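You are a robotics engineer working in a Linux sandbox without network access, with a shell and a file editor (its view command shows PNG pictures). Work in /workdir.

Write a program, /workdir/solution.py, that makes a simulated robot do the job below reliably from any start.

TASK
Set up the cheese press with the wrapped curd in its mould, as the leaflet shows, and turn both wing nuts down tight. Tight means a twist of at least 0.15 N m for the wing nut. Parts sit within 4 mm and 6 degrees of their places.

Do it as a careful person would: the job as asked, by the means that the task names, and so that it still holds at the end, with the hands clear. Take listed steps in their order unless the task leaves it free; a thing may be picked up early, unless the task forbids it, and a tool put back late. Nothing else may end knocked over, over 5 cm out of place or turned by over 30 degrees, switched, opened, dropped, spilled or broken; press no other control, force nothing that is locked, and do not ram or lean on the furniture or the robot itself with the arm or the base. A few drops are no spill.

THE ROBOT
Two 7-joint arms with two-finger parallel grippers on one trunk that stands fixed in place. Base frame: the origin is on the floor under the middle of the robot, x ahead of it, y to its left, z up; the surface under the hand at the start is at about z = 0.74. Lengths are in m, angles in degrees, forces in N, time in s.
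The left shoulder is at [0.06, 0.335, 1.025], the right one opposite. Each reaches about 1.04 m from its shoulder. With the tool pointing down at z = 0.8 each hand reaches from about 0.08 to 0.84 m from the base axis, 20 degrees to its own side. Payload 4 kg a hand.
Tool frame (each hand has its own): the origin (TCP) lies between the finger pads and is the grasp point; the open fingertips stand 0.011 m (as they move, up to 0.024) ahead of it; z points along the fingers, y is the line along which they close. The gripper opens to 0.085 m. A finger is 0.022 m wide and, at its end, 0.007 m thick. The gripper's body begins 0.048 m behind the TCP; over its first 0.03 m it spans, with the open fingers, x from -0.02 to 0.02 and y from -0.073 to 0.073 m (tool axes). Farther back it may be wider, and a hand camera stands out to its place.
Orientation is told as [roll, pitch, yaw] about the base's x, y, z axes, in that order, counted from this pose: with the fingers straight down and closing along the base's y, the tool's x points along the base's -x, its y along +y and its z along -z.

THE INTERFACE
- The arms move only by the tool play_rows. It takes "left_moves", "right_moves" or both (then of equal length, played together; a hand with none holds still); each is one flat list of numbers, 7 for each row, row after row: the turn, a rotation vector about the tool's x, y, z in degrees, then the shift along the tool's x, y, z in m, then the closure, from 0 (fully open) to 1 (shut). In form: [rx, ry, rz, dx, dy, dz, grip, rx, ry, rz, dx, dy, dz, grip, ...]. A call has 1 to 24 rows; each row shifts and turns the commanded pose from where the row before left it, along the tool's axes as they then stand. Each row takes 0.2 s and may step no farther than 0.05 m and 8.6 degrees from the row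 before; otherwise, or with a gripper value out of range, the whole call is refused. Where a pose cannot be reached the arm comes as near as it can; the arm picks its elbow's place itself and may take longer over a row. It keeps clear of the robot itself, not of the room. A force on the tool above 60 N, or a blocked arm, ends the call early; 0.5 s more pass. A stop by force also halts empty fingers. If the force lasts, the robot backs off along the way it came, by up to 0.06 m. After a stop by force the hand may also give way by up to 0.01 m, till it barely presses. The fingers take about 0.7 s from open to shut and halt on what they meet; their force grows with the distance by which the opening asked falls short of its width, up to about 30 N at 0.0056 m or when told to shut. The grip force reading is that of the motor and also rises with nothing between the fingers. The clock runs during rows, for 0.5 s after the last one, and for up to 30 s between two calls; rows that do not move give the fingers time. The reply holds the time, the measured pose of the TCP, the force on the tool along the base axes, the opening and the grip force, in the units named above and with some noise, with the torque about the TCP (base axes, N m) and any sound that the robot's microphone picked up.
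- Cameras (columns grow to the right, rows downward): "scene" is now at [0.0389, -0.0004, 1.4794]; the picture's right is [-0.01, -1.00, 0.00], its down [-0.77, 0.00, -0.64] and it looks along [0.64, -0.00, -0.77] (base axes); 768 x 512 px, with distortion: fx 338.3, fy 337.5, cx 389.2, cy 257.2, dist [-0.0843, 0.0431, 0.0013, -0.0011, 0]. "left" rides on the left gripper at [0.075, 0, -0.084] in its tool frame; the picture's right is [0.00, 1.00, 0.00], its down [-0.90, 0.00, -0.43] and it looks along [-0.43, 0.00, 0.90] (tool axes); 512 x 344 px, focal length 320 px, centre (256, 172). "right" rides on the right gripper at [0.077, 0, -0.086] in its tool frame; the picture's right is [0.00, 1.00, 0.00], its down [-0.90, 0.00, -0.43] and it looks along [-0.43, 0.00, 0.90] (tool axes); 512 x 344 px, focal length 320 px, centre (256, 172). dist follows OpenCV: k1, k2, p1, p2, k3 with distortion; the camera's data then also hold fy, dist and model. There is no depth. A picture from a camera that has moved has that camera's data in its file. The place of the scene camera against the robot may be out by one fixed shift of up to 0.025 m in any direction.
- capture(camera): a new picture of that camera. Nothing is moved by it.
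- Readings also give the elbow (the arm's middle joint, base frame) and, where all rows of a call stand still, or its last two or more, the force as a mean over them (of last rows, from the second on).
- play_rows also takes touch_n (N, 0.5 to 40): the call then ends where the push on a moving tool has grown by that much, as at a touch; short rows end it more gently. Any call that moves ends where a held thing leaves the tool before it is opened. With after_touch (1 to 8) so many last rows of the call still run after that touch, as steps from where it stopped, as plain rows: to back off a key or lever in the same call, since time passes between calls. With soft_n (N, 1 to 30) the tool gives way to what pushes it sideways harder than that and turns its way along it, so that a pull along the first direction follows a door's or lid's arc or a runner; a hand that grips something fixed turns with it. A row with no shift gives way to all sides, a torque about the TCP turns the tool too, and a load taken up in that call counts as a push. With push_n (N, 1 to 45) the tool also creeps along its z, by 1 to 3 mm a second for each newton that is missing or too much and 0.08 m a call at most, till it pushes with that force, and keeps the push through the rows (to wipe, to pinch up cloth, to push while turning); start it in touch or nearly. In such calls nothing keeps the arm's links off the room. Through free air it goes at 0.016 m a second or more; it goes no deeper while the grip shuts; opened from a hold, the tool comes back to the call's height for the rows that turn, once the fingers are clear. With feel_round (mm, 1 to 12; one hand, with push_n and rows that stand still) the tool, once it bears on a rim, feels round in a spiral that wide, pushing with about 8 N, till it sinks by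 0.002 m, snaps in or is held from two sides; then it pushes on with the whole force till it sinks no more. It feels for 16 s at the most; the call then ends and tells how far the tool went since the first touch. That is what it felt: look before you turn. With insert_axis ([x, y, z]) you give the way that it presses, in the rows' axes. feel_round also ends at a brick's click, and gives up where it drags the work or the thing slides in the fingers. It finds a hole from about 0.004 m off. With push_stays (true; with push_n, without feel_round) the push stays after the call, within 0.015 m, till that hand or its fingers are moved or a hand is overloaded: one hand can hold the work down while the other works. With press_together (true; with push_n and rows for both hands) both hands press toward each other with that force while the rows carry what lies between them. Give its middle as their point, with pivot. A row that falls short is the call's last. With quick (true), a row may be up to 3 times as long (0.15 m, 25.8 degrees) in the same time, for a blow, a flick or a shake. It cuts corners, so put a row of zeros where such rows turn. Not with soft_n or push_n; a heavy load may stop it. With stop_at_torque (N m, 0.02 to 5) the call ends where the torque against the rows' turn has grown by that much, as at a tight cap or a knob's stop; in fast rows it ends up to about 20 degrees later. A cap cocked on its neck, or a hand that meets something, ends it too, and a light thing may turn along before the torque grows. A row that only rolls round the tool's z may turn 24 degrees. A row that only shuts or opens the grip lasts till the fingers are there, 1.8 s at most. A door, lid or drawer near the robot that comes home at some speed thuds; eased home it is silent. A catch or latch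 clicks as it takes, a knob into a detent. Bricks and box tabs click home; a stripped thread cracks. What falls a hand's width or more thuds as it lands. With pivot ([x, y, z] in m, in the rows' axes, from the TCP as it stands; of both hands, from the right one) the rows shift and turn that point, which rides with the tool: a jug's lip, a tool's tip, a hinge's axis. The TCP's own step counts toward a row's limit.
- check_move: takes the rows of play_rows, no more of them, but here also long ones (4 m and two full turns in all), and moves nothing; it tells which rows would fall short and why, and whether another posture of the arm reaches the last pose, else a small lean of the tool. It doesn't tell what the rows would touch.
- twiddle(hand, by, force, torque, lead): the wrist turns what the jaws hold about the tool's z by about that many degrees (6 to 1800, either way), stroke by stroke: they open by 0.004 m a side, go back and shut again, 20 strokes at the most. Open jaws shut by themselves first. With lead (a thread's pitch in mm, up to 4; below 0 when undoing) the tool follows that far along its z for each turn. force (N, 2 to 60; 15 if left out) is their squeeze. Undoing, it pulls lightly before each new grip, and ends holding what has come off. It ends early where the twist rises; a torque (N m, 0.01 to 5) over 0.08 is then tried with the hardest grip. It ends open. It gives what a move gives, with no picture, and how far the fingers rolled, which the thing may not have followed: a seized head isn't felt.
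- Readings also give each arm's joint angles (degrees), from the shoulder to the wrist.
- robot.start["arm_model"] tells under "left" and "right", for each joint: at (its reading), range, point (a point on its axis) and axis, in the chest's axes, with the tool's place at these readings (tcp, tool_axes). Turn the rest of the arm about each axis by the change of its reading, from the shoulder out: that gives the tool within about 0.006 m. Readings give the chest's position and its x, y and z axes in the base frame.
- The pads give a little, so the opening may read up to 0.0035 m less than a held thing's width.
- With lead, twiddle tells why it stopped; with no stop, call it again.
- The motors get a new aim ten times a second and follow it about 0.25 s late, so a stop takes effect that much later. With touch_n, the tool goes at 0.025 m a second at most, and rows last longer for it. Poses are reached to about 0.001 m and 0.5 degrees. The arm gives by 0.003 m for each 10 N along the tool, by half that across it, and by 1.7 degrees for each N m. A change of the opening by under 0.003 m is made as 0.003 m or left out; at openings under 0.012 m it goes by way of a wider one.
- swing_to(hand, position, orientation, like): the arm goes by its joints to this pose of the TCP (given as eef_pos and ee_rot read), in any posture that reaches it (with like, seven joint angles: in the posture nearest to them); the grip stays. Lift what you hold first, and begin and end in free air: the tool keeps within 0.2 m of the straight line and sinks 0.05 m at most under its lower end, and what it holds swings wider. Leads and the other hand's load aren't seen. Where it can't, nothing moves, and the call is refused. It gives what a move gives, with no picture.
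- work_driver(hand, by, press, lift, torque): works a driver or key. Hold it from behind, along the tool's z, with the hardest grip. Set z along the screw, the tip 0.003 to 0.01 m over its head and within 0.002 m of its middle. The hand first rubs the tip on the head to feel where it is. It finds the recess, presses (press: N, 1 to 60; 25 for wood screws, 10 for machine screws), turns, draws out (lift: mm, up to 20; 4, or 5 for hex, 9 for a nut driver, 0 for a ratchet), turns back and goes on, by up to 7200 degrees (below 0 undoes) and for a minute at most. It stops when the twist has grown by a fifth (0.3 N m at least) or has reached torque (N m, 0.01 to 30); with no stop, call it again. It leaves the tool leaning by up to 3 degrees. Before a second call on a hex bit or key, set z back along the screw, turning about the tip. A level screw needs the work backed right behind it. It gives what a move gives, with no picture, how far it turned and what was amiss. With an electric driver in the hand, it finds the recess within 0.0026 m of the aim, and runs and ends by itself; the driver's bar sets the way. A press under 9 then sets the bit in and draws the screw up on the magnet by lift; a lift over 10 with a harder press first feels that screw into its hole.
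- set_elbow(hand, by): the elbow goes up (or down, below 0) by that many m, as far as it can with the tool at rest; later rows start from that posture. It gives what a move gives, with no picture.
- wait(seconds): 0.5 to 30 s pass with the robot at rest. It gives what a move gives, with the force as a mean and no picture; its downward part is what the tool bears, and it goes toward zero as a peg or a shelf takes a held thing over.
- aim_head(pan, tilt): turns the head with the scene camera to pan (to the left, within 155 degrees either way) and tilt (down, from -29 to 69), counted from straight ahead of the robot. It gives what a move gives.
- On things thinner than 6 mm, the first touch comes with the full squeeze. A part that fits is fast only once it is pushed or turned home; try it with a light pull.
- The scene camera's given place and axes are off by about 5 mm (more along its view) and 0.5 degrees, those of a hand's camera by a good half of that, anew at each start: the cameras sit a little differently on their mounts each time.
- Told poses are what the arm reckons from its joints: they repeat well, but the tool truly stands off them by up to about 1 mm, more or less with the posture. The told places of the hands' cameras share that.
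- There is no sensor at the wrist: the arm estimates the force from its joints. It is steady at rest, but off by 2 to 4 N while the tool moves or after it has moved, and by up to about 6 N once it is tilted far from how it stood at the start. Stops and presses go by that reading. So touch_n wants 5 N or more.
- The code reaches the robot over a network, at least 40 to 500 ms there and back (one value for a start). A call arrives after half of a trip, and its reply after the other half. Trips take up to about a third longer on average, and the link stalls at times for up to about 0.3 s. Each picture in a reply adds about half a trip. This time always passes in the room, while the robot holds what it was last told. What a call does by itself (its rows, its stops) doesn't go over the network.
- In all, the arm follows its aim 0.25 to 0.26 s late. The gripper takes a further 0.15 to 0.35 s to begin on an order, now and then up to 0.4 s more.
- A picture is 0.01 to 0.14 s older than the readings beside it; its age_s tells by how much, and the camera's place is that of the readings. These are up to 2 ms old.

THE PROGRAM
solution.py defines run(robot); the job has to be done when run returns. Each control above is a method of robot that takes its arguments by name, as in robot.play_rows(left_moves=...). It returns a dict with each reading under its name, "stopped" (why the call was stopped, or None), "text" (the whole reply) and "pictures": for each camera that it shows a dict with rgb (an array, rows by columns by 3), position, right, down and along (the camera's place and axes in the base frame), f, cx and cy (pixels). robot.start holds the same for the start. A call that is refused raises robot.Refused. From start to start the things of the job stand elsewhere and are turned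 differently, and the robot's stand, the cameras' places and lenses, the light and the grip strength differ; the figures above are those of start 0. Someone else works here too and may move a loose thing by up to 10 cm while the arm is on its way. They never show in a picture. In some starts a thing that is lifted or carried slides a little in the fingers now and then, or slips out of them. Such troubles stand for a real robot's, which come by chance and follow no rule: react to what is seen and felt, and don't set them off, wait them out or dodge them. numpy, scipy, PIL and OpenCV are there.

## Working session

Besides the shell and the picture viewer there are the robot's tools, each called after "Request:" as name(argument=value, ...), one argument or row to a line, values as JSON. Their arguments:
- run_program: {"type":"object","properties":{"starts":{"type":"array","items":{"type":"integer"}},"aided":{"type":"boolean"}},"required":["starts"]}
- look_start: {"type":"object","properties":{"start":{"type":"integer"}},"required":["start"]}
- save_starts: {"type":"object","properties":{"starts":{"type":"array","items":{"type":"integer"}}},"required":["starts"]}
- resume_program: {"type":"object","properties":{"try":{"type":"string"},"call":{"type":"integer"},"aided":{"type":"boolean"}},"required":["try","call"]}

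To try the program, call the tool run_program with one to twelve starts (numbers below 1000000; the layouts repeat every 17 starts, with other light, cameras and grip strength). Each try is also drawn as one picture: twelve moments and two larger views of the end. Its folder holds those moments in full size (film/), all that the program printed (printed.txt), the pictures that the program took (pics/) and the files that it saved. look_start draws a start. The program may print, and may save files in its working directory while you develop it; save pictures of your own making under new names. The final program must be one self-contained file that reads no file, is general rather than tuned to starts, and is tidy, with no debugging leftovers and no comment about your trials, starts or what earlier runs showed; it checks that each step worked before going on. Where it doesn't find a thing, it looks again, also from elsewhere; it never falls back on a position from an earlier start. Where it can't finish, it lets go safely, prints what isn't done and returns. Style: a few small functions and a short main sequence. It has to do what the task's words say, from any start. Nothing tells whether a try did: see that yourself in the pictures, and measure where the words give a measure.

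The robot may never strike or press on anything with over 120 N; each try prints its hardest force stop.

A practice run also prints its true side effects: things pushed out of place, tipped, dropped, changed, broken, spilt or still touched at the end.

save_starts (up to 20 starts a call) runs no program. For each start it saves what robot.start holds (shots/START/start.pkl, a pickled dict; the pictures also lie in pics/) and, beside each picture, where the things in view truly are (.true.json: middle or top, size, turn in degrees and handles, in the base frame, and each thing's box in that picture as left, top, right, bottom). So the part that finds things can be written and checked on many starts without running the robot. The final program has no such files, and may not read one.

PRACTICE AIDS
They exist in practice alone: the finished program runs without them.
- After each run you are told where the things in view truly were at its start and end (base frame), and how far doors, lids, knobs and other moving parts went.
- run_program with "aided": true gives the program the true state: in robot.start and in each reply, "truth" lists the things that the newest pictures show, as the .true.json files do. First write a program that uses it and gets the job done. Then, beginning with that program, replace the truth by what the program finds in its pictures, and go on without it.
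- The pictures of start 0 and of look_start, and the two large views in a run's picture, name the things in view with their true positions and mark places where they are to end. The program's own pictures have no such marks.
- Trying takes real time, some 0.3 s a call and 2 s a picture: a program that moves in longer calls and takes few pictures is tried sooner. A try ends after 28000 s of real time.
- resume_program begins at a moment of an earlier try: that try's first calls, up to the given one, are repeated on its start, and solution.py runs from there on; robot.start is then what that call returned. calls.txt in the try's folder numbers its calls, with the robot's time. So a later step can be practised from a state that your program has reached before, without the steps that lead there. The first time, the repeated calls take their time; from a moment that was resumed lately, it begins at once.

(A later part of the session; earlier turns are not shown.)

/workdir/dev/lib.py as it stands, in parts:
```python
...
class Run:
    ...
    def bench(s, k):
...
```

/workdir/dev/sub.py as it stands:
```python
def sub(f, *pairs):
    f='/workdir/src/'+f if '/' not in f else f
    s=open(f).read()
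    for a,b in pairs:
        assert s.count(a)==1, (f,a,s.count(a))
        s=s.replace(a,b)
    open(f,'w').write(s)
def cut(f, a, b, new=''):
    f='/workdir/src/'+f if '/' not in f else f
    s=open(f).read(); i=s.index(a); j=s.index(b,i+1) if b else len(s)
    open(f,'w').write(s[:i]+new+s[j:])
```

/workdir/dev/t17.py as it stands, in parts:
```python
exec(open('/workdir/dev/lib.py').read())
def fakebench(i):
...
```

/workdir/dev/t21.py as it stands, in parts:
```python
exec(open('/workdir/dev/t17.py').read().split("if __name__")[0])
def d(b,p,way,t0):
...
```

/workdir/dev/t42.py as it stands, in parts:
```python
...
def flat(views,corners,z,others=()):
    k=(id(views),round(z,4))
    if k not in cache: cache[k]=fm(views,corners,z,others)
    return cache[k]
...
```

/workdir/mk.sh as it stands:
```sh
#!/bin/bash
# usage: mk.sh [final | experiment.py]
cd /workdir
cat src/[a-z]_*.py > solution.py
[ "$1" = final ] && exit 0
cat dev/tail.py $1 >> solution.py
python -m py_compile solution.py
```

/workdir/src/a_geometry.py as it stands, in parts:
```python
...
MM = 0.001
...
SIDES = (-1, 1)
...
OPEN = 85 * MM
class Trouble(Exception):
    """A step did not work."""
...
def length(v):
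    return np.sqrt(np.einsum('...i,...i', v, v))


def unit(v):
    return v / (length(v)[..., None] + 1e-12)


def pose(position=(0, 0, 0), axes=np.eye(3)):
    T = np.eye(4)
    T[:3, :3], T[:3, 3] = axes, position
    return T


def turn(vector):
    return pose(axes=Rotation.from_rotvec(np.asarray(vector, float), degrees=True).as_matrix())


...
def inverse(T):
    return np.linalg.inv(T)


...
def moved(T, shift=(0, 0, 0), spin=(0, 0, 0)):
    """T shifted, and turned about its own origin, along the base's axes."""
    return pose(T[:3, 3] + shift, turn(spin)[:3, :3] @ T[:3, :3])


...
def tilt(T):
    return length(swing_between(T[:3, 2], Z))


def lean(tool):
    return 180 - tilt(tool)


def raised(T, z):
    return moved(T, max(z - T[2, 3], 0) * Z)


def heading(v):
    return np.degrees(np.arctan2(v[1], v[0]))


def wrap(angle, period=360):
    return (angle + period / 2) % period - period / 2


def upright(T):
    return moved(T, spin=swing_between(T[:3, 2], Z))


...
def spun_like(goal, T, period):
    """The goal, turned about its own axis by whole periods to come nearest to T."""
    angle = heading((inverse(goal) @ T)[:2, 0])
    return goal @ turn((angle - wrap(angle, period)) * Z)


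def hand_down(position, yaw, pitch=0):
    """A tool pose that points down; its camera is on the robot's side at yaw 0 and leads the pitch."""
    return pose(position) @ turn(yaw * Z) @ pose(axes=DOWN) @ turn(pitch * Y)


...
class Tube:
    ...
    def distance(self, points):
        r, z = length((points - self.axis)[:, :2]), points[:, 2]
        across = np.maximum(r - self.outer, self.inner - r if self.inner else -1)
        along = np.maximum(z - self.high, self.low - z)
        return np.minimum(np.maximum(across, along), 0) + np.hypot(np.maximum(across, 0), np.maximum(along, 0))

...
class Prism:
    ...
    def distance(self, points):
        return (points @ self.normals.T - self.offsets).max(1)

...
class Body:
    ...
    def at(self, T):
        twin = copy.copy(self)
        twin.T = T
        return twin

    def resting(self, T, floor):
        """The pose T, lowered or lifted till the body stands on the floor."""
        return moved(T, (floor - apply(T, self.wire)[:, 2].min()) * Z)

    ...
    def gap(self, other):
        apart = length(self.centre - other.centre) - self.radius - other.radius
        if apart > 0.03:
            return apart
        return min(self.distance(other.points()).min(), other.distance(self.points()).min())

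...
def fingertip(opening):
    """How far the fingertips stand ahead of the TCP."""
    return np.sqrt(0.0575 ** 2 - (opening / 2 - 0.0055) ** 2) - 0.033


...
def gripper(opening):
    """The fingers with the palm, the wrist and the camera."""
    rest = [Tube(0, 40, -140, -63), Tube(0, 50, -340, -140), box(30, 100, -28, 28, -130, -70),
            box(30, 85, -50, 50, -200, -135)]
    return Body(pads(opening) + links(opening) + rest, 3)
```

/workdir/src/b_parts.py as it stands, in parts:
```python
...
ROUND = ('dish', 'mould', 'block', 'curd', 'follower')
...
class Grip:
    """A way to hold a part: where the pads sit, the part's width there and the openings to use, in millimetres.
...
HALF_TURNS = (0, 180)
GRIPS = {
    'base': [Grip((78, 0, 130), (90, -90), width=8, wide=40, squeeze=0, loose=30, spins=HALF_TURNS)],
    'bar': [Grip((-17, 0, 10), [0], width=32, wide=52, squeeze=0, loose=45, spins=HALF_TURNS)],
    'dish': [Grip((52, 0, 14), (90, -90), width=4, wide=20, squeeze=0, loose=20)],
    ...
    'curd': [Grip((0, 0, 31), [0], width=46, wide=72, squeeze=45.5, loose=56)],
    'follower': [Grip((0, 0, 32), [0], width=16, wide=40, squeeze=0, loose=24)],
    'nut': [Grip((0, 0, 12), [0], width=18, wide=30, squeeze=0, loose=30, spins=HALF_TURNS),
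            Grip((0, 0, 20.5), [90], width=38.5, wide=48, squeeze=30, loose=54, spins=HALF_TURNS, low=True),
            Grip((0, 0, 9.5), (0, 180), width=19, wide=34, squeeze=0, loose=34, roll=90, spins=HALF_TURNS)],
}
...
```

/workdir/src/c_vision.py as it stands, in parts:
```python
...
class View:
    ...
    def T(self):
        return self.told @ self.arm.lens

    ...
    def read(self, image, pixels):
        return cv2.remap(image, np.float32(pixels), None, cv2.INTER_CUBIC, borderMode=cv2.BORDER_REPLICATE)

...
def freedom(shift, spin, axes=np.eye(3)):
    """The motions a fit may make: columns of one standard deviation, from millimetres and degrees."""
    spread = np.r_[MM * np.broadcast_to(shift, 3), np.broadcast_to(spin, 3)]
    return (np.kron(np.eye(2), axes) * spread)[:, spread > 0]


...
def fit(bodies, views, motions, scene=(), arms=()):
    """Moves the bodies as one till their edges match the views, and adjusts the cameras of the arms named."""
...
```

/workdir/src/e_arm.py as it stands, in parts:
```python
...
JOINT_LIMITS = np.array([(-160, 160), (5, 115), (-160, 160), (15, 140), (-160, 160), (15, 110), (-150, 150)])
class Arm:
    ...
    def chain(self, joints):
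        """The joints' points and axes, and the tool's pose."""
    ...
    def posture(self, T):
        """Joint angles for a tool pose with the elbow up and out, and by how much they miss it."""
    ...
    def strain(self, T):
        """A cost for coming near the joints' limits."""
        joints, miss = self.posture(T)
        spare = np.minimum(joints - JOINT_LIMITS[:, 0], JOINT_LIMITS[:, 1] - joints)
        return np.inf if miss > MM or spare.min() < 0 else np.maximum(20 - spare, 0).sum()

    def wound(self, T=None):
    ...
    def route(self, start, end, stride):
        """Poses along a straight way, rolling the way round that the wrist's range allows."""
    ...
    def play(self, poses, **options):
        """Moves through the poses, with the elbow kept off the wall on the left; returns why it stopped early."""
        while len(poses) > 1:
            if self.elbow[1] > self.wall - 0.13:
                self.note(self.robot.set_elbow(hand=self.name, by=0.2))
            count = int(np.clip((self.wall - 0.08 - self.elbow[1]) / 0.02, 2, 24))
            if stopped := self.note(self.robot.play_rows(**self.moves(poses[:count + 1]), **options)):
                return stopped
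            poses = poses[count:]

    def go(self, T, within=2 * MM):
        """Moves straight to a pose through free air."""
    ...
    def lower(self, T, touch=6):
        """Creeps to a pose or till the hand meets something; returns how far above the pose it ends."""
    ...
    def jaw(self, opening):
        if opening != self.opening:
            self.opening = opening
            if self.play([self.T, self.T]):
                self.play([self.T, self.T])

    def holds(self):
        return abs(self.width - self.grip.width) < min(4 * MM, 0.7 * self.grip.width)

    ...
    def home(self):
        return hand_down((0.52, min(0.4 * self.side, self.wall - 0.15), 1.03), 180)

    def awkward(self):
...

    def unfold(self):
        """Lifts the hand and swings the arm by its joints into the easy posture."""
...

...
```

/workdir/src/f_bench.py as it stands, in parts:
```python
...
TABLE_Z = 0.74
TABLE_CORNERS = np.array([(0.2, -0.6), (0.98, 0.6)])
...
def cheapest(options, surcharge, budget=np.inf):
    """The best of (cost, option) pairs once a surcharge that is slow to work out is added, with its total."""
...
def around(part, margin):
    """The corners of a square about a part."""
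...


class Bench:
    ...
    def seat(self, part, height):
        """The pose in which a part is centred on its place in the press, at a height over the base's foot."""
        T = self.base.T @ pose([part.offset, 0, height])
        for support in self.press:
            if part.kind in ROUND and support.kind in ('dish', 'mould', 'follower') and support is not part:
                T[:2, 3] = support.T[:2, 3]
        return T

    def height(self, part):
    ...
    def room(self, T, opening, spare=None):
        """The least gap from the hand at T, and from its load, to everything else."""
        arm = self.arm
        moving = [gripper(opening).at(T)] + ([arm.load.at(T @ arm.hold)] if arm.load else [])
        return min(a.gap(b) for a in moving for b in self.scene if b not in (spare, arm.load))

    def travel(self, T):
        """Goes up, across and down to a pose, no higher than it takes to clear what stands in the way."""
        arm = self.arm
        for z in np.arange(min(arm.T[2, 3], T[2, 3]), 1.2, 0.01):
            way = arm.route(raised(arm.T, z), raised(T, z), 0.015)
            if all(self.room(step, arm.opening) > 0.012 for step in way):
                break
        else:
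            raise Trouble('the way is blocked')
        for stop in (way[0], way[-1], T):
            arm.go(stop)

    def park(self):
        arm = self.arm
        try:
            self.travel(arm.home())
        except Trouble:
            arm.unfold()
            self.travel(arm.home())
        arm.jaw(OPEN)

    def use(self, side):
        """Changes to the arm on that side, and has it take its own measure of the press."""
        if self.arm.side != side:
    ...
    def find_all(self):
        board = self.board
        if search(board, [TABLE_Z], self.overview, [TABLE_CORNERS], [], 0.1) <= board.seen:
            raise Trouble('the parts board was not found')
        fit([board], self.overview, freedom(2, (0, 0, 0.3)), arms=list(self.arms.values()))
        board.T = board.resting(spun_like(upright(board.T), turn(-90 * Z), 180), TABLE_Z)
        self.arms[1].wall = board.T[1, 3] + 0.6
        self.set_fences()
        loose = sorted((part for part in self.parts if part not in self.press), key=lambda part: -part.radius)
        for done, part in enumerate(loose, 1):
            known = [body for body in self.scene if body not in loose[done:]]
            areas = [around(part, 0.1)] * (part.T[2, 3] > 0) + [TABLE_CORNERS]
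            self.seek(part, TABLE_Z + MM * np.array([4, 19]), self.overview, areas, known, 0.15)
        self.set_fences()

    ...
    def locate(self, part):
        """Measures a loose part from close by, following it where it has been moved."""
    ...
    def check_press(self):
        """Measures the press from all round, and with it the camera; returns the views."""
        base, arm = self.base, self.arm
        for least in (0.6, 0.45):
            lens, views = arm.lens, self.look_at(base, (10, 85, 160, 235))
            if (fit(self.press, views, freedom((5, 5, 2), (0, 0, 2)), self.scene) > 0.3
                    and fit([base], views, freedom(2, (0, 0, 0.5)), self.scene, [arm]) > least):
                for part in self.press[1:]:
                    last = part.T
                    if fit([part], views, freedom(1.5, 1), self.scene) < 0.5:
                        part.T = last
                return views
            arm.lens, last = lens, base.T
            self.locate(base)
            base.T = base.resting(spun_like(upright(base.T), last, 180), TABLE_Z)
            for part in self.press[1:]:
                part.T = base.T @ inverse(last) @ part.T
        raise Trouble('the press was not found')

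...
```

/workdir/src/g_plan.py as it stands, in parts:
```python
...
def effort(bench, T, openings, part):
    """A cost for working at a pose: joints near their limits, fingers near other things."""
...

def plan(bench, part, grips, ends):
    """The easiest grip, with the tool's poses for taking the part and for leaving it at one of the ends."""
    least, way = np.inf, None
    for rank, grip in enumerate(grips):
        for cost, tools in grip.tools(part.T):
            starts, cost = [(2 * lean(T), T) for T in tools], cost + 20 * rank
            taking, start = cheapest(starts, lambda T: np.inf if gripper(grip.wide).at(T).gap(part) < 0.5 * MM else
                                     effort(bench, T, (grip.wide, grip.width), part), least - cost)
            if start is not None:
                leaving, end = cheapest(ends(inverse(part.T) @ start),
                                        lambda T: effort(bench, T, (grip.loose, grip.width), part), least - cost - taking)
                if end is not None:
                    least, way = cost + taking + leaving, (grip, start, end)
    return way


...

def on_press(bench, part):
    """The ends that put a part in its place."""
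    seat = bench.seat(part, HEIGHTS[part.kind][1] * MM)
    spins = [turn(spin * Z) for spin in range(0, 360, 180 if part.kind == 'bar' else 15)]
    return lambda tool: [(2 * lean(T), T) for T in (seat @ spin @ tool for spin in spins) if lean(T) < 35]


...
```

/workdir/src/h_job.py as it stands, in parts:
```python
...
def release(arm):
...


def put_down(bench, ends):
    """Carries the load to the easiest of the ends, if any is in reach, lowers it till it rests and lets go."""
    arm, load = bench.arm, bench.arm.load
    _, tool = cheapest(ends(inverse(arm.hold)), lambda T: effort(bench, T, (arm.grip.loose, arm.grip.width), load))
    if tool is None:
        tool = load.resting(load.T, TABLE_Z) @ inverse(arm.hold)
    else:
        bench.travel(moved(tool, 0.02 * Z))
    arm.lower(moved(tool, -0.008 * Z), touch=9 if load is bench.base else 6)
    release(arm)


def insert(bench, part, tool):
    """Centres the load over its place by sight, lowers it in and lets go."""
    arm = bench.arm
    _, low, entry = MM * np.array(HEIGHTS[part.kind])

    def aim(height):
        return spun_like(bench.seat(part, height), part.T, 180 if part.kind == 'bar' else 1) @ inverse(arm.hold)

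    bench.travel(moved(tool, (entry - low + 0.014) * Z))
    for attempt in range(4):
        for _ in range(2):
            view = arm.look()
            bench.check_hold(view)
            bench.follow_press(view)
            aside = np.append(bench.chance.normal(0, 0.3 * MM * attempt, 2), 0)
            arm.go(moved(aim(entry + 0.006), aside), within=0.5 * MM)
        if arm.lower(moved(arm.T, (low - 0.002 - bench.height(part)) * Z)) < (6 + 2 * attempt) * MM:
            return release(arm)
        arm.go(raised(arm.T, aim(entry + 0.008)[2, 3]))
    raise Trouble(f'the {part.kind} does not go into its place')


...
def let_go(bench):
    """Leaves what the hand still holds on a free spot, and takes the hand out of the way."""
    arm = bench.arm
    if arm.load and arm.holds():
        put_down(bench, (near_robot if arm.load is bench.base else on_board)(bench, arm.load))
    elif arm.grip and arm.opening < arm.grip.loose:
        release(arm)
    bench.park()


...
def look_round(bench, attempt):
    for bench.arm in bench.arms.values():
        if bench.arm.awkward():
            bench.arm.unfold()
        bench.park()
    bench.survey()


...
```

```bash
cd /workdir; cp -r src src_ctx8; cat > /tmp/e1.py <<'EOF'
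exec(open('/workdir/dev/sub.py').read())
cut('g_plan.py', 'def plan(bench', 'def on_press', '''def fits(part, grip, T):
    """Whether the fingers can come down round a part and shut on it."""
    return (all(gripper(grip.wide).at(moved(T, lift * MM * Z)).gap(part) > 0.5 * MM for lift in (0, 8, 16, 24))
            and gripper(grip.width).at(T).gap(part) > -2 * MM)


def plan(bench, part, grips, ends):
    """The easiest grip, with the tool's poses for taking the part and for leaving it at one of the ends."""
    least, way = np.inf, None
    for rank, grip in enumerate(grips):
        def taking(T):
            return effort(bench, T, (grip.wide, grip.width), part) if fits(part, grip, T) else np.inf

        def leaving(T):
            return effort(bench, T, (grip.loose, grip.width), part)

        for cost, tools in grip.tools(part.T):
            cost, start = cheapest([(cost + 20 * rank + 2 * lean(T), T) for T in tools], taking, least)
            if start is not None:
                cost, end = cheapest([(cost + more, T) for more, T in ends(inverse(part.T) @ start)], leaving, least)
                if end is not None:
                    least, way = cost, (grip, start, end)
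    return way


def plan_shove(bench, part):
    """The tool's poses at the start and the end of a push with the shut fingers.

    The push is made low down, but broadside and near the top for a bar on its edge, which is to fall flat."""
    options, points, others = [], part.points(), [body for body in bench.scene if body is not part]
    topple = part.kind == 'bar' and abs(tilt(part.T) - 90) < 30
    foot, best, reach = points[:, 2].min(), 0.024 if topple else 0.003, 0.03 if topple else 0.025 + 0.35 * part.radius
    halo = np.c_[points[:, :2] + 0.016 * unit((points - part.centre)[:, :2]), np.full(len(points), foot + 5 * MM)]
    for yaw, side in itertools.product(heading(part.T[:, 0]) + np.arange(0, 360, 30), SIDES):
        way = side * turn(yaw * Z)[:3, 0]
        back = ((part.centre - points) @ way).max() + 0.016
        crowd = np.mean([np.min([other.distance(halo + share * reach * way) for other in others], 0) < 0
                         for share in (0.4, 0.9)])
        aslant = abs(wrap(yaw - heading(part.T[:, 0]), 90)) * (part.kind == 'bar')
        for height in (0.003, 0.012, 0.024):
            start = hand_down((*(part.centre - back * way)[:2], foot + height + fingertip(0)), yaw)
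            cost = 300 * crowd + 3 * aslant + 3000 * (topple * back + abs(height - best))
            options.append((cost, (start, moved(start, reach * way + best / 3 * Z))))
    _, ends = cheapest(options, lambda ends: sum(effort(bench, moved(T, -2 * MM * Z), [0], part) for T in ends))
    if not ends:
        raise Trouble(f'the {part.kind} cannot be reached')
    return ends


''')
sub('b_parts.py',
 ("spins=HALF_TURNS)],\n    'dish'", "spins=HALF_TURNS),\n            *(Grip((x, 0, 10), (0, 180), width=32, wide=42, squeeze=0, loose=42, spins=HALF_TURNS) for x in (0, 55))],\n    'dish'"),
 ("[Grip((0, 0, 32), [0], width=16, wide=40, squeeze=0, loose=24)],", "[Grip((0, 0, 32), [0], width=16, wide=wide, squeeze=0, loose=24) for wide in (40, 58)],"))
sub('e_arm.py',
 ("count = int(np.clip((self.wall - 0.08 - self.elbow[1]) / 0.02, 2, 24))", "count = int(np.clip((self.wall - 0.08 - self.elbow[1]) / 0.035, 2, 24))"),
 ('''        """A cost for coming near the joints' limits."""
        joints, miss = self.posture(T)
        spare = np.minimum(joints - JOINT_LIMITS[:, 0], JOINT_LIMITS[:, 1] - joints)
        return np.inf if miss > MM or spare.min() < 0 else np.maximum(20 - spare, 0).sum()
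''', '''        """A cost for coming near the joints' limits, or near the wall with the elbow."""
        joints, miss = self.posture(T)
        spare = np.minimum(joints - JOINT_LIMITS[:, 0], JOINT_LIMITS[:, 1] - joints)
        if miss > MM or spare.min() < 0:
            return np.inf
        return np.maximum(20 - spare, 0).sum() + 300 * max(self.chain(joints)[0][3, 1] - self.wall + 0.1, 0)
'''))
sub('f_bench.py',
 ('''        for z in np.arange(min(arm.T[2, 3], T[2, 3]), 1.2, 0.01):
            way = arm.route(raised(arm.T, z), raised(T, z), 0.015)
            if all(self.room(step, arm.opening) > 0.012 for step in way):
''', '''        for margin, z in itertools.product((0.012, 0), np.arange(min(arm.T[2, 3], T[2, 3]), 1.2, 0.01)):
            way = arm.route(raised(arm.T, z), raised(T, z), 0.015)
            if all(self.room(step, arm.opening) > margin for step in way):
'''),
 ('''        except Trouble:
            arm.unfold()
            self.travel(arm.home())
        arm.jaw(OPEN)
''', '''        except Trouble:
            arm.unfold()
        if arm.awkward():
            arm.unfold()
        self.travel(arm.home())
        arm.jaw(OPEN)
'''),
 ('''            if (fit(self.press, views, freedom((5, 5, 2), (0, 0, 2)), self.scene) > 0.3
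                    and fit([base], views, freedom(2, (0, 0, 0.5)), self.scene, [arm]) > least):
                for part in self.press[1:]:
''', '''            places = [inverse(base.T) @ part.T for part in self.press]
            found = (fit(self.press, views, freedom((5, 5, 2), (0, 0, 2)), self.scene) > 0.3
                     and fit([base], views, freedom(2, (0, 0, 0.5)), self.scene, [arm]) > least)
            if not found:
                arm.lens, last = lens, base.T
                self.locate(base)
                base.T = base.resting(spun_like(upright(base.T), last, 180), TABLE_Z)
            for part, place in zip(self.press, places):
                part.T = base.T @ place
            if found:
                for part in self.press[1:]:
'''),
 ('''            arm.lens, last = lens, base.T
            self.locate(base)
            base.T = base.resting(spun_like(upright(base.T), last, 180), TABLE_Z)
            for part in self.press[1:]:
                part.T = base.T @ inverse(last) @ part.T
        raise''', '''        raise'''),
 ('''        T = self.base.T @ pose([part.offset, 0, height])
        for support in self.press:
            if part.kind in ROUND and support.kind in ('dish', 'mould', 'follower') and support is not part:
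                T[:2, 3] = support.T[:2, 3]
        return T
''', '''        T, aside = self.base.T @ pose([part.offset, 0, height]), np.zeros(3)
        for support in self.press:
            if part.kind in ROUND and support.kind in ('dish', 'mould', 'follower') and support is not part:
                aside = (support.T - T)[:3, 3] * (1, 1, 0)
        return moved(T, aside - min(0.3 * length(aside), 0.5 * MM) * unit(aside))
'''),
 ('''"""The pose in which a part is centred on its place in the press, at a height over the base's foot."""''',
  '''"""A part's pose in the press at a height over the base's foot: on what carries it, erring to the middle."""'''))
cut('h_job.py', 'def put_down', 'def insert', '''def put_down(bench, ends):
    """Carries the load to the easiest of the ends, lowers it till it rests and lets go."""
    arm, load = bench.arm, bench.arm.load
    _, tool = cheapest(ends(inverse(arm.hold)), lambda T: effort(bench, T, (arm.grip.loose, arm.grip.width), load))
    if tool is None:
        raise Trouble(f'there is no place for the {load.kind}')
    bench.travel(moved(tool, 0.02 * Z))
    set_down(bench)


def set_down(bench):
    """Lowers the load where it is till it rests, and lets go."""
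    arm, load = bench.arm, bench.arm.load
    arm.lower(load.resting(load.T, TABLE_Z - 0.008) @ inverse(arm.hold), touch=9 if load is bench.base else 6)
    release(arm)


''')
cut('h_job.py', '    if arm.load and arm.holds():', '    elif arm.grip', '''    if arm.load and arm.holds():
        try:
            put_down(bench, (near_robot if arm.load is bench.base else on_board)(bench, arm.load))
        except Trouble:
            set_down(bench)
''')
sub('h_job.py', ('''    for bench.arm in bench.arms.values():
        if bench.arm.awkward():
            bench.arm.unfold()
        bench.park()
''', '''    for bench.arm in bench.arms.values():
        bench.park()
'''))
sub('f_bench.py', ('''        arm = self.arm
        try:
            self.travel(arm.home())
        except Trouble:
            arm.unfold()
        if arm.awkward():
            arm.unfold()
        self.travel(arm.home())
        arm.jaw(OPEN)
''', '''        arm = self.arm
        if arm.awkward():
            arm.unfold()
        try:
            self.travel(arm.home())
        except Trouble:
            arm.unfold()
            self.travel(arm.home())
        arm.jaw(OPEN)
'''))
EOF
python /tmp/e1.py && ./mk.sh && cat dev/offs.py && cat dev/lib.py | head -60; ls runs | tail -30
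```

```text
import sys; sys.path.insert(0,'/workdir/dev')
from lib import *
for name in sys.argv[1:]:
    name=os.path.basename(name); r=Run(name); last={}
    for e in r.P:
        for t in e['truth']: last[t['name'].split()[-1]]=t
    if 'base' not in last: print(name,'no truth'); continue
    c=np.array(last['base']['centre'])
    print(name, ' '.join(f"{k} {np.round(1000*(np.array(last[k]['centre'])-c)[:2]).astype(int)} t{last[k]['tilt']}" for k in ('dish','mould','curd','follower','block','bar')))
import json, pickle, sys, time, glob, os, types
SRC = ''.join(open(f).read() for f in sorted(glob.glob('/workdir/src/[a-h]_*.py')))
exec(compile(SRC, 'src', 'exec'))
np.set_printoptions(precision=4, suppress=True, linewidth=200)
def fake(name='right'): return types.SimpleNamespace(name=name, lens=np.eye(4), wood=np.zeros(2), T=np.eye(4), width=0.085, mount=None)
def cam_in_tool(x=0.077, z=-0.086):
    s = np.radians(25.5); return pose([x, 0, z], np.transpose([[0, 1, 0], [-np.cos(s), 0, -np.sin(s)], [-np.sin(s), 0, np.cos(s)]]))
def mkview(pic, arm, T=None, w=0.085):
    told = pose(pic['position'], np.transpose([pic[k] for k in ('right', 'down', 'along')]))
    arm.T = told @ inverse(pickle.load(open('/workdir/data/mount0.pkl','rb'))[arm.name]) if T is None else T; arm.width = w
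    arm.mount = apply(inverse(arm.T), pic['position']); v = View(pic, arm); v.rgb = pic['rgb']; return v
def loadview(path, arm, w=0.085):
    d = json.load(open(path + '.json')); d['rgb'] = cv2.imread(path + '.png')[:, :, ::-1].copy()
    v = mkview(d, arm, w=w); v.name = os.path.basename(path); return v
def overlay(v, bodies, others=(), crop=None, sc=3, size=None):
    im = cv2.resize(v.rgb[:, :, ::-1], None, fx=sc, fy=sc, interpolation=cv2.INTER_CUBIC)
    for b in bodies:
        offs = np.arange(-4, 5, dtype=np.float32) / 2
        P, _, m = v.edge_marks(b, [o for o in [*others, *bodies] if o is not b], offs)
        s = (m * np.exp(-0.5 * (offs / 1.2) ** 2)).max(1) if len(m) else []
        for p, k in zip(v.project(P), s): cv2.circle(im, tuple(int(x) for x in np.rint(((p + 0.5) * sc - 0.5) * 4)), 4, (255, 255, 0) if k > 0.4 else (0, 0, 255), -1, cv2.LINE_AA, 2)
    if crop is not None:
        c = v.project(crop.centre); r = size or 1.15 * crop.radius * v.f / length(v.T[:3, 3] - crop.centre)
        M = np.float32([[1, 0, (r - c[0]) * sc], [0, 1, (r - c[1]) * sc]]); im = cv2.warpAffine(im, M, (int(2 * r * sc),) * 2)
    return im
def sheet(ims, cols, cell=None, out='/workdir/pics/m.png', labels=None):
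    if cell: ims = [cv2.resize(i, (cell, int(cell * i.shape[0] / i.shape[1])), interpolation=cv2.INTER_AREA) for i in ims]
    for i, l in zip(ims, labels or []): cv2.putText(i, l, (3, 14), 0, 0.45, (255, 255, 255), 1)
    while len(ims) % cols: ims.append(np.zeros_like(ims[0]))
    cv2.imwrite(out, np.vstack([np.hstack(ims[i:i + cols]) for i in range(0, len(ims), cols)]))
def survey_data(i):
    D = pickle.load(open(f'/workdir/data/survey_{i}.pkl', 'rb')); arms = {n: fake(n) for n in ('left', 'right')}
    views = [mkview(e['pic'], arms[e['arm']], pose(e['p'], e['R']), e['w']) for e in D['log']]
    T = []
    for e in D['log']:
        for t in e['truth']:
            if not any(t['name'] == u['name'] and length(np.subtract(t['centre'], u['centre'])) < 0.005 for u in T): T.append(t)
    for t in T: t['kind'] = t['name'].split()[-1]
    return arms, views, T, D['start']
class Group:
    def __init__(s, bodies): s.bodies = bodies; s.T = np.eye(4); s.centre = np.mean([b.centre for b in bodies], 0); s.radius = 0.1
    def edges(s, eye):
        E = [b.edges(eye) for b in s.bodies]; return np.vstack([e[0] for e in E]), np.vstack([e[1] for e in E])
    def hides(s, p, eye, skin): return np.any([b.hides(p, eye, skin) for b in s.bodies], 0)
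def true_body(t, step=3):
    return Body(SOLIDS[t['kind']], step, pose([*t['centre'][:2], t['foot_top_z'][0]]) @ turn(t['yaw'] * Z))
def nopads(views):
    for v in views: v.pads.edges = lambda eye: (np.zeros((1,3)), np.array([X]))
def survey_cal(i, which=None):
    arms, views, T, s = survey_data(i); LL = pickle.load(open('/workdir/data/lenses.pkl', 'rb'))
    for n, a in arms.items(): a.lens = LL[(i, n, which) if which else (i, n)]
    return arms, views, T, s
def nut_pose(t, roll=0):
    return pose(t['centre']) @ turn(t['yaw'] * Z) @ turn(t['tilt'] * X) @ turn(roll * Z) @ pose([0, 0, -0.0115])
def with_pics(start): return {'pictures': {n: dict(position=np.add(start[n + '_eef_pos'], [-0.076, 0, 0.085])) for n in ('left', 'right')}, **start}
class Run:
    """Pictures and states of a try."""
    def __init__(s, name):
        s.dir = f'/workdir/runs/{name}'; s.D = pickle.load(open(s.dir + '/dev.pkl', 'rb')); s.P = s.D['pics']
        s.files = [f for f in sorted(glob.glob(s.dir + '/pics/*.png'), key=lambda f: int(os.path.basename(f).split('_')[0])) if not os.path.basename(f).startswith('000')]
023_start25
023_start27
023_start30
023_start31
023_start32
023_start33
024_start34
024_start39
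024_start40
024_start41
024_start42
024_start43
024_start45
024_start46
024_start47
024_start48
024_start49
024_start50
025_start51
025_start52
025_start53
025_start54
025_start55
025_start56
025_start57
025_start58
025_start59
025_start60
025_start61
025_start62
```

```bash
cd /workdir; export OMP_NUM_THREADS=1 OPENBLAS_NUM_THREADS=1; cat > /tmp/e2.py <<'EOF'
exec(open('/workdir/dev/sub.py').read())
cut('h_job.py', '    bench.travel(moved(tool, 0.02 * Z))\n    set_down', 'def insert', '''    bench.travel(moved(tool, 0.02 * Z))
    set_down(bench, tool)


def set_down(bench, tool):
    """Lowers the load till it rests, which it should about that tool pose, and lets go."""
    arm = bench.arm
    arm.lower(moved(tool, -0.008 * Z), touch=9 if arm.load is bench.base else 6)
    release(arm)


''')
sub('h_job.py', ("            set_down(bench)\n", "            set_down(bench, arm.load.resting(arm.load.T, TABLE_Z) @ inverse(arm.hold))\n"),
 ('"""Carries the load to the easiest of the ends, lowers it till it rests and lets go."""', '"""Carries the load to the easiest of the ends and sets it down."""'))
EOF
python /tmp/e2.py && ./mk.sh; (timeout 550 python dev/t21.py 0 2 4 6 8 10 12 14 16 > /tmp/p1 2>&1 &) ; timeout 550 python dev/t21.py 1 3 5 7 9 11 13 15 > /tmp/p2 2>&1; sleep 15; sort -n /tmp/p1 /tmp/p2
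```

```text
0 basR g0 l0/0 e0/2 0s | at 0.34,0.03 | disL g0 l0/0 e2/3 2s | mouR g0 l0/0 e3/2 1s | curR g0 l0/0 e2/15 2s | folL g0 l0/0 e1/2 1s | bloL g0 l0/0 e0/2 1s | barR g0 l0/0 e1/12 0s | *nutR g1 l0/0 e0/2 5s t83 | *nutR g1 l0/75 e3/7 4s t15 | nutR g0 l0/0 e2/35 1s | *nutR g1 l0/75 e24/7 1s t13 | nutR g0 l0/0 e1/36 2s
1 basL g0 l0/0 e2/2 0s | at 0.36,0.04 | disL g0 l0/0 e9/5 2s | mouR g0 l0/0 e2/3 1s | curR g0 l0/0 e2/17 2s | folL g0 l0/0 e39/2 2s | bloL g0 l0/0 e8/2 1s | barL g0 l0/0 e2/20 0s | *nutR g1 l0/60 e1/1 4s t31 | nutR g0 l0/0 e3/33 1s | *nutR g1 l0/60 e25/2 2s t29 | nutR g0 l0/0 e2/36 1s
2 basR g0 l15/15 e1/2 1s | at 0.36,0.15 | disL g0 l0/0 e2/4 2s | mouR g0 l0/0 e2/2 1s | curR g0 l0/0 e1/15 2s | folL g0 l1/15 e24/5 4s | bloL g0 l0/0 e2/8 1s | barL g0 l0/0 e2/31 0s | *nutR g1 l0/0 e24/3 3s t97 | *nutR g1 l0/60 e3/2 2s t30 | nutR g0 l0/0 e2/34 1s | *nutR g1 l0/0 e13/0 2s t94 | *nutR g1 l0/60 e1/1 1s t30 | nutR g0 l0/0 e1/35 1s
3 basL g0 l0/0 e2/2 0s | at 0.32,0.02 | disL g0 l0/0 e1/5 1s | mouR g0 l0/0 e0/3 1s | curR g0 l0/0 e3/15 2s | folL g0 l1/15 e27/4 4s | bloL g0 l0/0 e2/2 1s | barL g0 l0/0 e2/20 0s | *nutR g1 l0/0 e1/1 4s t84 | *nutR g1 l0/60 e3/1 4s t30 | nutR g0 l0/0 e2/34 1s | nutR g0 l0/0 e33/33 1s
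4 basR g0 l0/0 e1/3 0s | at 0.39,0.03 | disL g0 l0/0 e1/3 2s | mouR g0 l0/0 e2/2 1s | curR g0 l0/0 e2/17 2s | folL g0 l0/0 e1/1 1s | bloL g0 l0/0 e0/3 1s | barR g0 l4/0 e1/22 0s | *nutR g2 l3/0 e8/2 3s t90 | *nutR g1 l0/75 e2/0 3s t15 | nutR g0 l0/0 e2/33 2s | *nutR g1 l0/75 e1/1 3s t15 | nutR g0 l0/0 e0/33 2s
5 basR g0 l0/0 e3/3 0s | at 0.35,0.03 | disL g0 l0/0 e0/5 2s | mouR g0 l0/0 e0/1 1s | curR g0 l0/0 e2/17 2s | folL g0 l0/0 e1/1 1s | bloL g0 l0/0 e2/3 1s | barR g0 l0/0 e1/20 0s | *nutR g1 l0/75 e28/10 1s t19 | nutR g0 l0/0 e0/38 2s | *nut: NONE 1s
6 basL g0 l0/0 e2/2 0s | at 0.34,0.02 | disL g0 l0/0 e1/5 2s | mouR g0 l0/0 e0/3 1s | curR g0 l0/0 e3/15 2s | folL g0 l0/0 e17/2 2s | bloL g0 l0/0 e3/2 1s | barL g0 l0/0 e1/22 0s | *nutR g1 l0/75 e21/2 4s t13 | nutR g0 l0/0 e0/32 2s | *nutR g1 l0/60 e2/3 3s t29 | nutR g0 l0/0 e2/37 2s
7 basR g0 l1/0 e2/2 0s | at 0.32,0.03 | disL g0 l0/0 e1/5 2s | mouL g0 l0/0 e0/3 1s | curR g0 l0/0 e3/15 2s | folL g0 l0/0 e7/3 1s | bloL g0 l8/15 e2/7 3s | barL g0 l0/0 e1/25 0s | *nutR g1 l0/60 e0/2 3s t26 | nutR g0 l0/0 e3/40 1s | *nutR g1 l0/60 e21/1 4s t25 | nutR g0 l0/0 e2/34 1s
8 basL g0 l0/0 e2/2 0s | at 0.33,0.07 | disL g0 l0/0 e1/5 2s | mouR g0 l0/0 e7/3 1s | curR g0 l0/0 e3/15 2s | folL g0 l0/0 e16/3 2s | bloL g0 l0/0 e3/4 1s | barL g0 l0/0 e0/23 0s | *nutR g1 l0/60 e56/1 2s t32 | nutR g0 l0/0 e2/34 1s | *nut: NONE 0s
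9 basR g0 l0/0 e0/2 0s | at 0.33,0.04 | disL g0 l0/0 e2/3 2s | mouR g0 l0/0 e3/2 1s | curR g0 l0/0 e2/15 2s | folL g0 l0/0 e1/2 1s | bloL g0 l10/15 e4/8 4s | barR g0 l0/0 e0/24 0s | *nutR g1 l0/75 e3/16 3s t15 | nutR g0 l0/0 e1/35 1s | *nutR g2 l3/0 e25/0 3s t90 | *nutR g1 l0/0 e3/2 4s t90 | *nutR g1 l0/75 e0/6 3s t15
10 basL g0 l0/0 e2/2 0s | at 0.33,0.09 | disL g0 l0/0 e1/5 2s | mouR g0 l16/30 e3/8 4s | curR g0 l0/0 e2/15 2s | folL g0 l0/0 e5/5 1s | bloL g0 l0/0 e2/6 1s | barL g0 l0/0 e0/26 0s | *nutR g2 l14/0 e34/0 2s t90 | *nutR g1 l0/60 e3/2 3s t30 | nutR g0 l0/0 e1/34 1s | *nutR g1 l0/0 e25/1 3s t96 | *nutR g1 l0/60 e2/2 2s t30 | nutR g0 l0/0 e0/34 2s
11 basR g0 l0/0 e3/1 0s | at 0.39,0.02 | disL g0 l0/0 e3/3 2s | mouR g0 l16/30 e12/7 4s | curR g0 l0/0 e2/16 2s | folL g0 l0/0 e3/1 1s | bloL g0 l0/0 e1/3 1s | barR g0 l4/0 e2/21 0s | *nutR g1 l0/75 e3/25 4s t17 | nutR g0 l0/0 e2/34 2s | *nutR g1 l0/75 e1/7 3s t15 | nutR g0 l0/0 e0/32 1s
12 basL g0 l0/0 e2/2 0s | at 0.37,0.04 | disL g0 l0/0 e1/5 2s | mouR g0 l0/0 e0/3 1s | curR g0 l3/15 e1/20 4s | folL g0 l2/15 e3/4 4s | bloL g0 l0/0 e2/4 1s | barR g0 l0/0 e1/23 0s | *nutR g1 l0/75 e2/4 3s t11 | nutR g0 l0/0 e0/33 2s | *nutR g1 l0/0 e16/2 4s t83 | *nutR g1 l0/75 e1/9 4s t15 | nutR g0 l0/0 e1/35 2s
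13 basL g0 l0/0 e2/2 0s | at 0.39,0.12 | disL g0 l8/0 e31/5 7s | mouR g0 l15/15 e2/1 4s | curR g0 l9/15 e3/18 3s | folL g0 l0/0 e38/2 3s | bloL g0 l0/0 e8/3 1s | barL g0 l0/0 e1/22 0s | *nutR g1 l0/60 e7/2 5s t32 | nutR g0 l0/0 e0/34 2s | *nutR g1 l0/0 e3/1 4s t88 | *nutR g1 l0/60 e2/1 4s t30 | nutR g0 l0/0 e0/35 2s
14 basR g0 l0/0 e2/2 0s | at 0.38,0.04 | disL g0 l0/0 e2/5 2s | mouR g0 l0/0 e0/3 1s | curR g0 l0/0 e3/15 2s | folL g0 l3/15 e14/4 4s | bloL g0 l22/0 e3/2 3s | barR g0 l5/0 e1/23 0s | *nutR g1 l0/75 e12/6 2s t15 | nutR g0 l0/0 e1/32 1s | *nutR g1 l0/75 e22/6 4s t17 | nutR g0 l0/0 e2/32 2s
15 basR g0 l15/15 e2/2 1s | at 0.40,0.03 | disL g0 l0/0 e2/4 2s | mouR g0 l15/15 e1/2 3s | curR g0 l0/0 e0/15 2s | folL g0 l2/15 e2/3 2s | bloL g0 l0/0 e1/2 1s | barR g0 l0/0 e2/15 0s | *nutR g1 l0/75 e1/17 4s t22 | nutR g0 l0/0 e3/34 2s | *nutR g2 l17/0 e68/1 1s t90 | *nutR g1 l0/0 e3/1 5s t90 | *nutR g1 l0/75 e1/12 3s t15
16 basL g0 l0/0 e10/2 0s | at 0.39,0.03 | disL g0 l0/0 e1/5 2s | mouR g0 l19/30 e6/8 3s | curR g0 l0/0 e2/16 2s | folL g0 l0/0 e13/2 1s | bloL g0 l0/0 e1/3 1s | barL g0 l4/0 e1/20 0s | *nutR g1 l0/75 e94/7 3s t15 | nutR g0 l0/0 e2/35 1s | *nutR g1 l0/60 e20/0 3s t33 | nutR g0 l0/0 e3/34 2s
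```

```bash
cd /workdir; export OMP_NUM_THREADS=1 OPENBLAS_NUM_THREADS=1; sed 's#/workdir/src/#/workdir/src_ctx8/#' dev/lib.py > /tmp/lib8.py; sed "s#/workdir/dev/lib.py#/tmp/lib8.py#" dev/t17.py > /tmp/t17_8.py; sed "s#/workdir/dev/t17.py#/tmp/t17_8.py#" dev/t21.py > /tmp/t21_8.py; (timeout 550 python /tmp/t21_8.py 5 8 9 16 > /tmp/p3 2>&1 &) ; timeout 550 python /tmp/t21_8.py 10 11 13 15 > /tmp/p4 2>&1; sleep 10; sort -n /tmp/p3 /tmp/p4
```

```text
5 basR g0 l0/0 e3/3 0s | at 0.35,0.03 | disL g0 l0/0 e0/5 1s | mouR g0 l0/0 e0/1 1s | curR g0 l0/0 e2/17 2s | folL g0 l0/0 e1/1 1s | bloL g0 l0/0 e2/3 1s | barR g0 l0/0 e1/20 0s | *nutR g1 l0/75 e28/10 1s t19 | nutR g0 l0/0 e0/38 2s | *nut: NONE 0s
8 basL g0 l0/0 e2/2 0s | at 0.33,0.07 | disL g0 l0/0 e1/5 2s | mouR g0 l0/0 e7/3 1s | curR g0 l0/0 e3/15 2s | folL g0 l0/0 e2/5 1s | bloL g0 l0/0 e1/4 1s | barL g0 l0/0 e1/23 0s | *nutR g1 l0/60 e55/2 2s t32 | nutR g0 l0/0 e1/34 1s | *nut: NONE 0s
9 basR g0 l0/0 e0/2 0s | at 0.33,0.04 | disL g0 l0/0 e2/3 1s | mouR g0 l0/0 e3/2 1s | curR g0 l0/0 e2/15 2s | folL g0 l0/0 e1/2 1s | bloL g0 l10/15 e4/8 4s | barR g0 l0/0 e0/23 0s | *nutR g1 l0/75 e1/17 3s t15 | nutR g0 l0/0 e1/33 2s | *nutR g2 l3/0 e24/0 4s t90 | *nutR g1 l0/75 e2/6 3s t15 | nutR g0 l0/0 e1/38 2s
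10 basL g0 l0/0 e2/2 0s | at 0.33,0.09 | disL g0 l0/0 e1/5 1s | mouR g0 l16/30 e3/8 3s | curR g0 l0/0 e2/15 2s | folL g0 l0/0 e1/5 1s | bloL g0 l0/0 e2/6 1s | barL g0 l0/0 e0/26 0s | *nutR g2 l14/0 e34/0 2s t90 | *nutR g1 l0/60 e2/1 3s t30 | nutR g0 l0/0 e0/33 1s | *nutR g1 l0/0 e28/1 2s t96 | *nutR g1 l0/60 e2/2 2s t30 | nutR g0 l0/0 e2/33 2s
11 basR g0 l0/0 e3/1 0s | at 0.39,0.02 | disL g0 l0/0 e3/3 1s | mouR g0 l16/30 e12/7 3s | curR g0 l0/0 e2/16 2s | folL g0 l0/0 e3/1 1s | bloL g0 l0/0 e1/3 1s | barR g0 l4/0 e2/21 0s | *nutR g1 l0/75 e3/25 4s t17 | nutR g0 l0/0 e2/34 2s | *nutR g1 l0/75 e1/7 3s t15 | nutR g0 l0/0 e0/32 1s
13 basL g0 l0/0 e2/2 0s | at 0.39,0.12 | disL g0 l8/0 e1/5 1s | mouR g0 l15/15 e3/2 3s | curR g0 l9/15 e0/19 3s | folL g0 l0/0 e1/3 1s | bloL g0 l0/0 e0/4 1s | barL g0 l0/0 e1/22 0s | *nutR g1 l0/60 e8/0 4s t32 | nutR g0 l0/0 e3/34 1s | *nutR g1 l0/0 e3/2 3s t88 | *nutR g1 l0/60 e3/1 2s t30 | nutR g0 l0/0 e1/33 1s
15 basR g0 l15/15 e2/2 0s | at 0.40,0.03 | disL g0 l0/0 e2/4 1s | mouR g0 l15/15 e1/2 2s | curR g0 l0/0 e0/15 1s | folL g0 l2/15 e2/3 2s | bloL g0 l0/0 e1/2 1s | barR g0 l0/0 e2/15 0s | *nutR g1 l0/75 e1/17 4s t22 | nutR g0 l0/0 e3/34 2s | *nutR g2 l17/0 e68/1 1s t90 | *nutR g1 l0/0 e3/1 4s t90 | *nutR g1 l0/75 e1/12 1s t15
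16 basL g0 l0/0 e10/2 0s | at 0.39,0.03 | disL g0 l0/0 e1/5 1s | mouR g0 l19/30 e6/8 3s | curR g0 l0/0 e2/16 2s | folL g0 l0/0 e1/1 1s | bloL g0 l0/0 e2/2 1s | barL g0 l4/0 e1/22 0s | *nutR g1 l0/75 e95/2 3s t15 | nutR g0 l0/0 e2/33 1s | *nutR g1 l0/60 e18/2 3s t33 | nutR g0 l0/0 e3/33 1s
```

```bash
cd /workdir; export OMP_NUM_THREADS=1 OPENBLAS_NUM_THREADS=1; mkdir -p /tmp/posebak; cp data/poses_*.pkl /tmp/posebak/; (rm data/poses_{3,8,10,13,16}.pkl; timeout 560 python dev/t17.py 3 8 10 13 16 > /tmp/q1 2>&1 &) ; timeout 280 python dev/smoke.py 0; grep -c . /tmp/smoke/log.txt; grep -E "UNFOLD|PRINT|SHOVE" /tmp/smoke/log.txt; timeout 280 python dev/smoke.py 5; grep -E "UNFOLD|PRINT|SHOVE" /tmp/smoke/log.txt; sleep 120; cat /tmp/q1
```

```text
[1159] The press is set up and both nuts are tight.
done 800 50s
345
[1159 799s p197] PRINT The press is set up and both nuts are tight.
[1157] The press is set up and both nuts are tight.
done 814 39s
[1157 813s p192] PRINT The press is set up and both nuts are tight.
Traceback (most recent call last):
  File "/workdir/dev/t17.py", line 22, in <module>
    for i in map(int, sys.argv[1:]): fakebench(i)
                                     ~~~~~~~~~^^^
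  File "/workdir/dev/t17.py", line 14, in fakebench
    bench.find_all()
    ~~~~~~~~~~~~~~^^
  File "src", line 931, in find_all
TypeError: can't multiply sequence by non-int of type 'numpy.bool'
```

```bash
cd /workdir; export OMP_NUM_THREADS=1 OPENBLAS_NUM_THREADS=1; python - <<'EOF'
exec(open('/workdir/dev/sub.py').read())
sub('f_bench.py', ("areas = [around(part, 0.1)] * (part.T[2, 3] > 0) + [TABLE_CORNERS]", "areas = [around(part, 0.1), TABLE_CORNERS] if part.T[2, 3] > 0 else [TABLE_CORNERS]"))
EOF
rm -f data/poses_*.pkl; (timeout 575 python dev/t17.py 0 2 4 6 8 10 12 14 16 > /tmp/q1 2>&1 &) ; timeout 570 python dev/t17.py 1 3 5 7 9 11 13 15 > /tmp/q2 2>&1; sort -n /tmp/q1 /tmp/q2
```

```text
0 bas 0.81 1/0 | dis 0.73 1/0 | mou 0.80 0/0 | cur 0.56 0/0 | fol 0.70 1/0 | blo 0.89 1/0 | bar 0.84 0/0 | nut 0.60 0/-7 | nut 0.60 0/-2 nuts apart 0.184 62
1 bas 0.77 0/0 | dis 0.70 1/0 | mou 0.84 1/0 | cur 0.57 1/0 | fol 0.56 1/0 | blo 0.87 1/0 | bar 0.82 0/0 | nut 0.59 1/1 | nut 0.62 1/-1 nuts apart 0.098 59
2 bas 0.74 1/0 | dis 0.75 1/0 | mou 0.80 0/0 | cur 0.47 0/0 | fol 0.65 1/-3 | blo 0.90 1/0 | bar 0.87 1/0 | nut 0.49 1/7 | nut 0.52 1/4 nuts apart 0.245 146
3 bas 0.79 1/0 | dis 0.75 1/0 | mou 0.85 0/0 | cur 0.57 1/0 | fol 0.63 1/-3 | blo 0.90 1/0 | bar 0.84 1/0 | nut 0.62 0/-6 | nut 0.59 1/0 nuts apart 0.200 70
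4 bas 0.81 1/0 | dis 0.77 0/0 | mou 0.88 0/0 | cur 0.64 1/0 | fol 0.75 0/0 | blo 0.92 0/0 | bar 0.85 1/4 | nut 0.70 0/3 | nut 0.63 1/-0 nuts apart 0.351 88
5 bas 0.74 0/0 | dis 0.74 1/0 | mou 0.74 0/0 | cur 0.47 1/0 | fol 0.63 1/0 | blo 0.86 1/0 | bar 0.79 0/0 | nut 0.49 0/4 | nut 0.48 1/5 nuts apart 0.094 249
6 bas 0.79 1/0 | dis 0.78 1/0 | mou 0.81 1/0 | cur 0.60 1/0 | fol 0.72 1/0 | blo 0.92 1/0 | bar 0.88 1/0 | nut 0.65 1/-2 | nut 0.67 0/-1 nuts apart 0.136 88
7 bas 0.76 1/-0 | dis 0.72 1/0 | mou 0.81 0/0 | cur 0.57 1/0 | fol 0.63 1/0 | blo 0.85 1/-0 | bar 0.85 1/0 | nut 0.64 1/-2 | nut 0.56 1/-5 nuts apart 0.175 67
8 bas 0.79 0/0 | dis 0.76 1/0 | mou 0.83 0/0 | cur 0.59 1/0 | fol 0.69 1/0 | blo 0.89 1/0 | bar 0.87 0/0 | nut 0.60 1/2 | nut 0.54 0/-0 nuts apart 0.324 112
9 bas 0.81 1/0 | dis 0.80 1/0 | mou 0.79 1/0 | cur 0.65 1/0 | fol 0.72 1/0 | blo 0.91 1/-0 | bar 0.89 1/0 | nut 0.70 2/0 | nut 0.58 0/1 nuts apart 0.218 88
```

```bash
cd /workdir; for f in /tmp/posebak/*; do [ -e data/$(basename $f) ] || cp $f data/; done; pkill -f t17.py; ./mk.sh; cp -r src src_026
```

```text
(no output)
```

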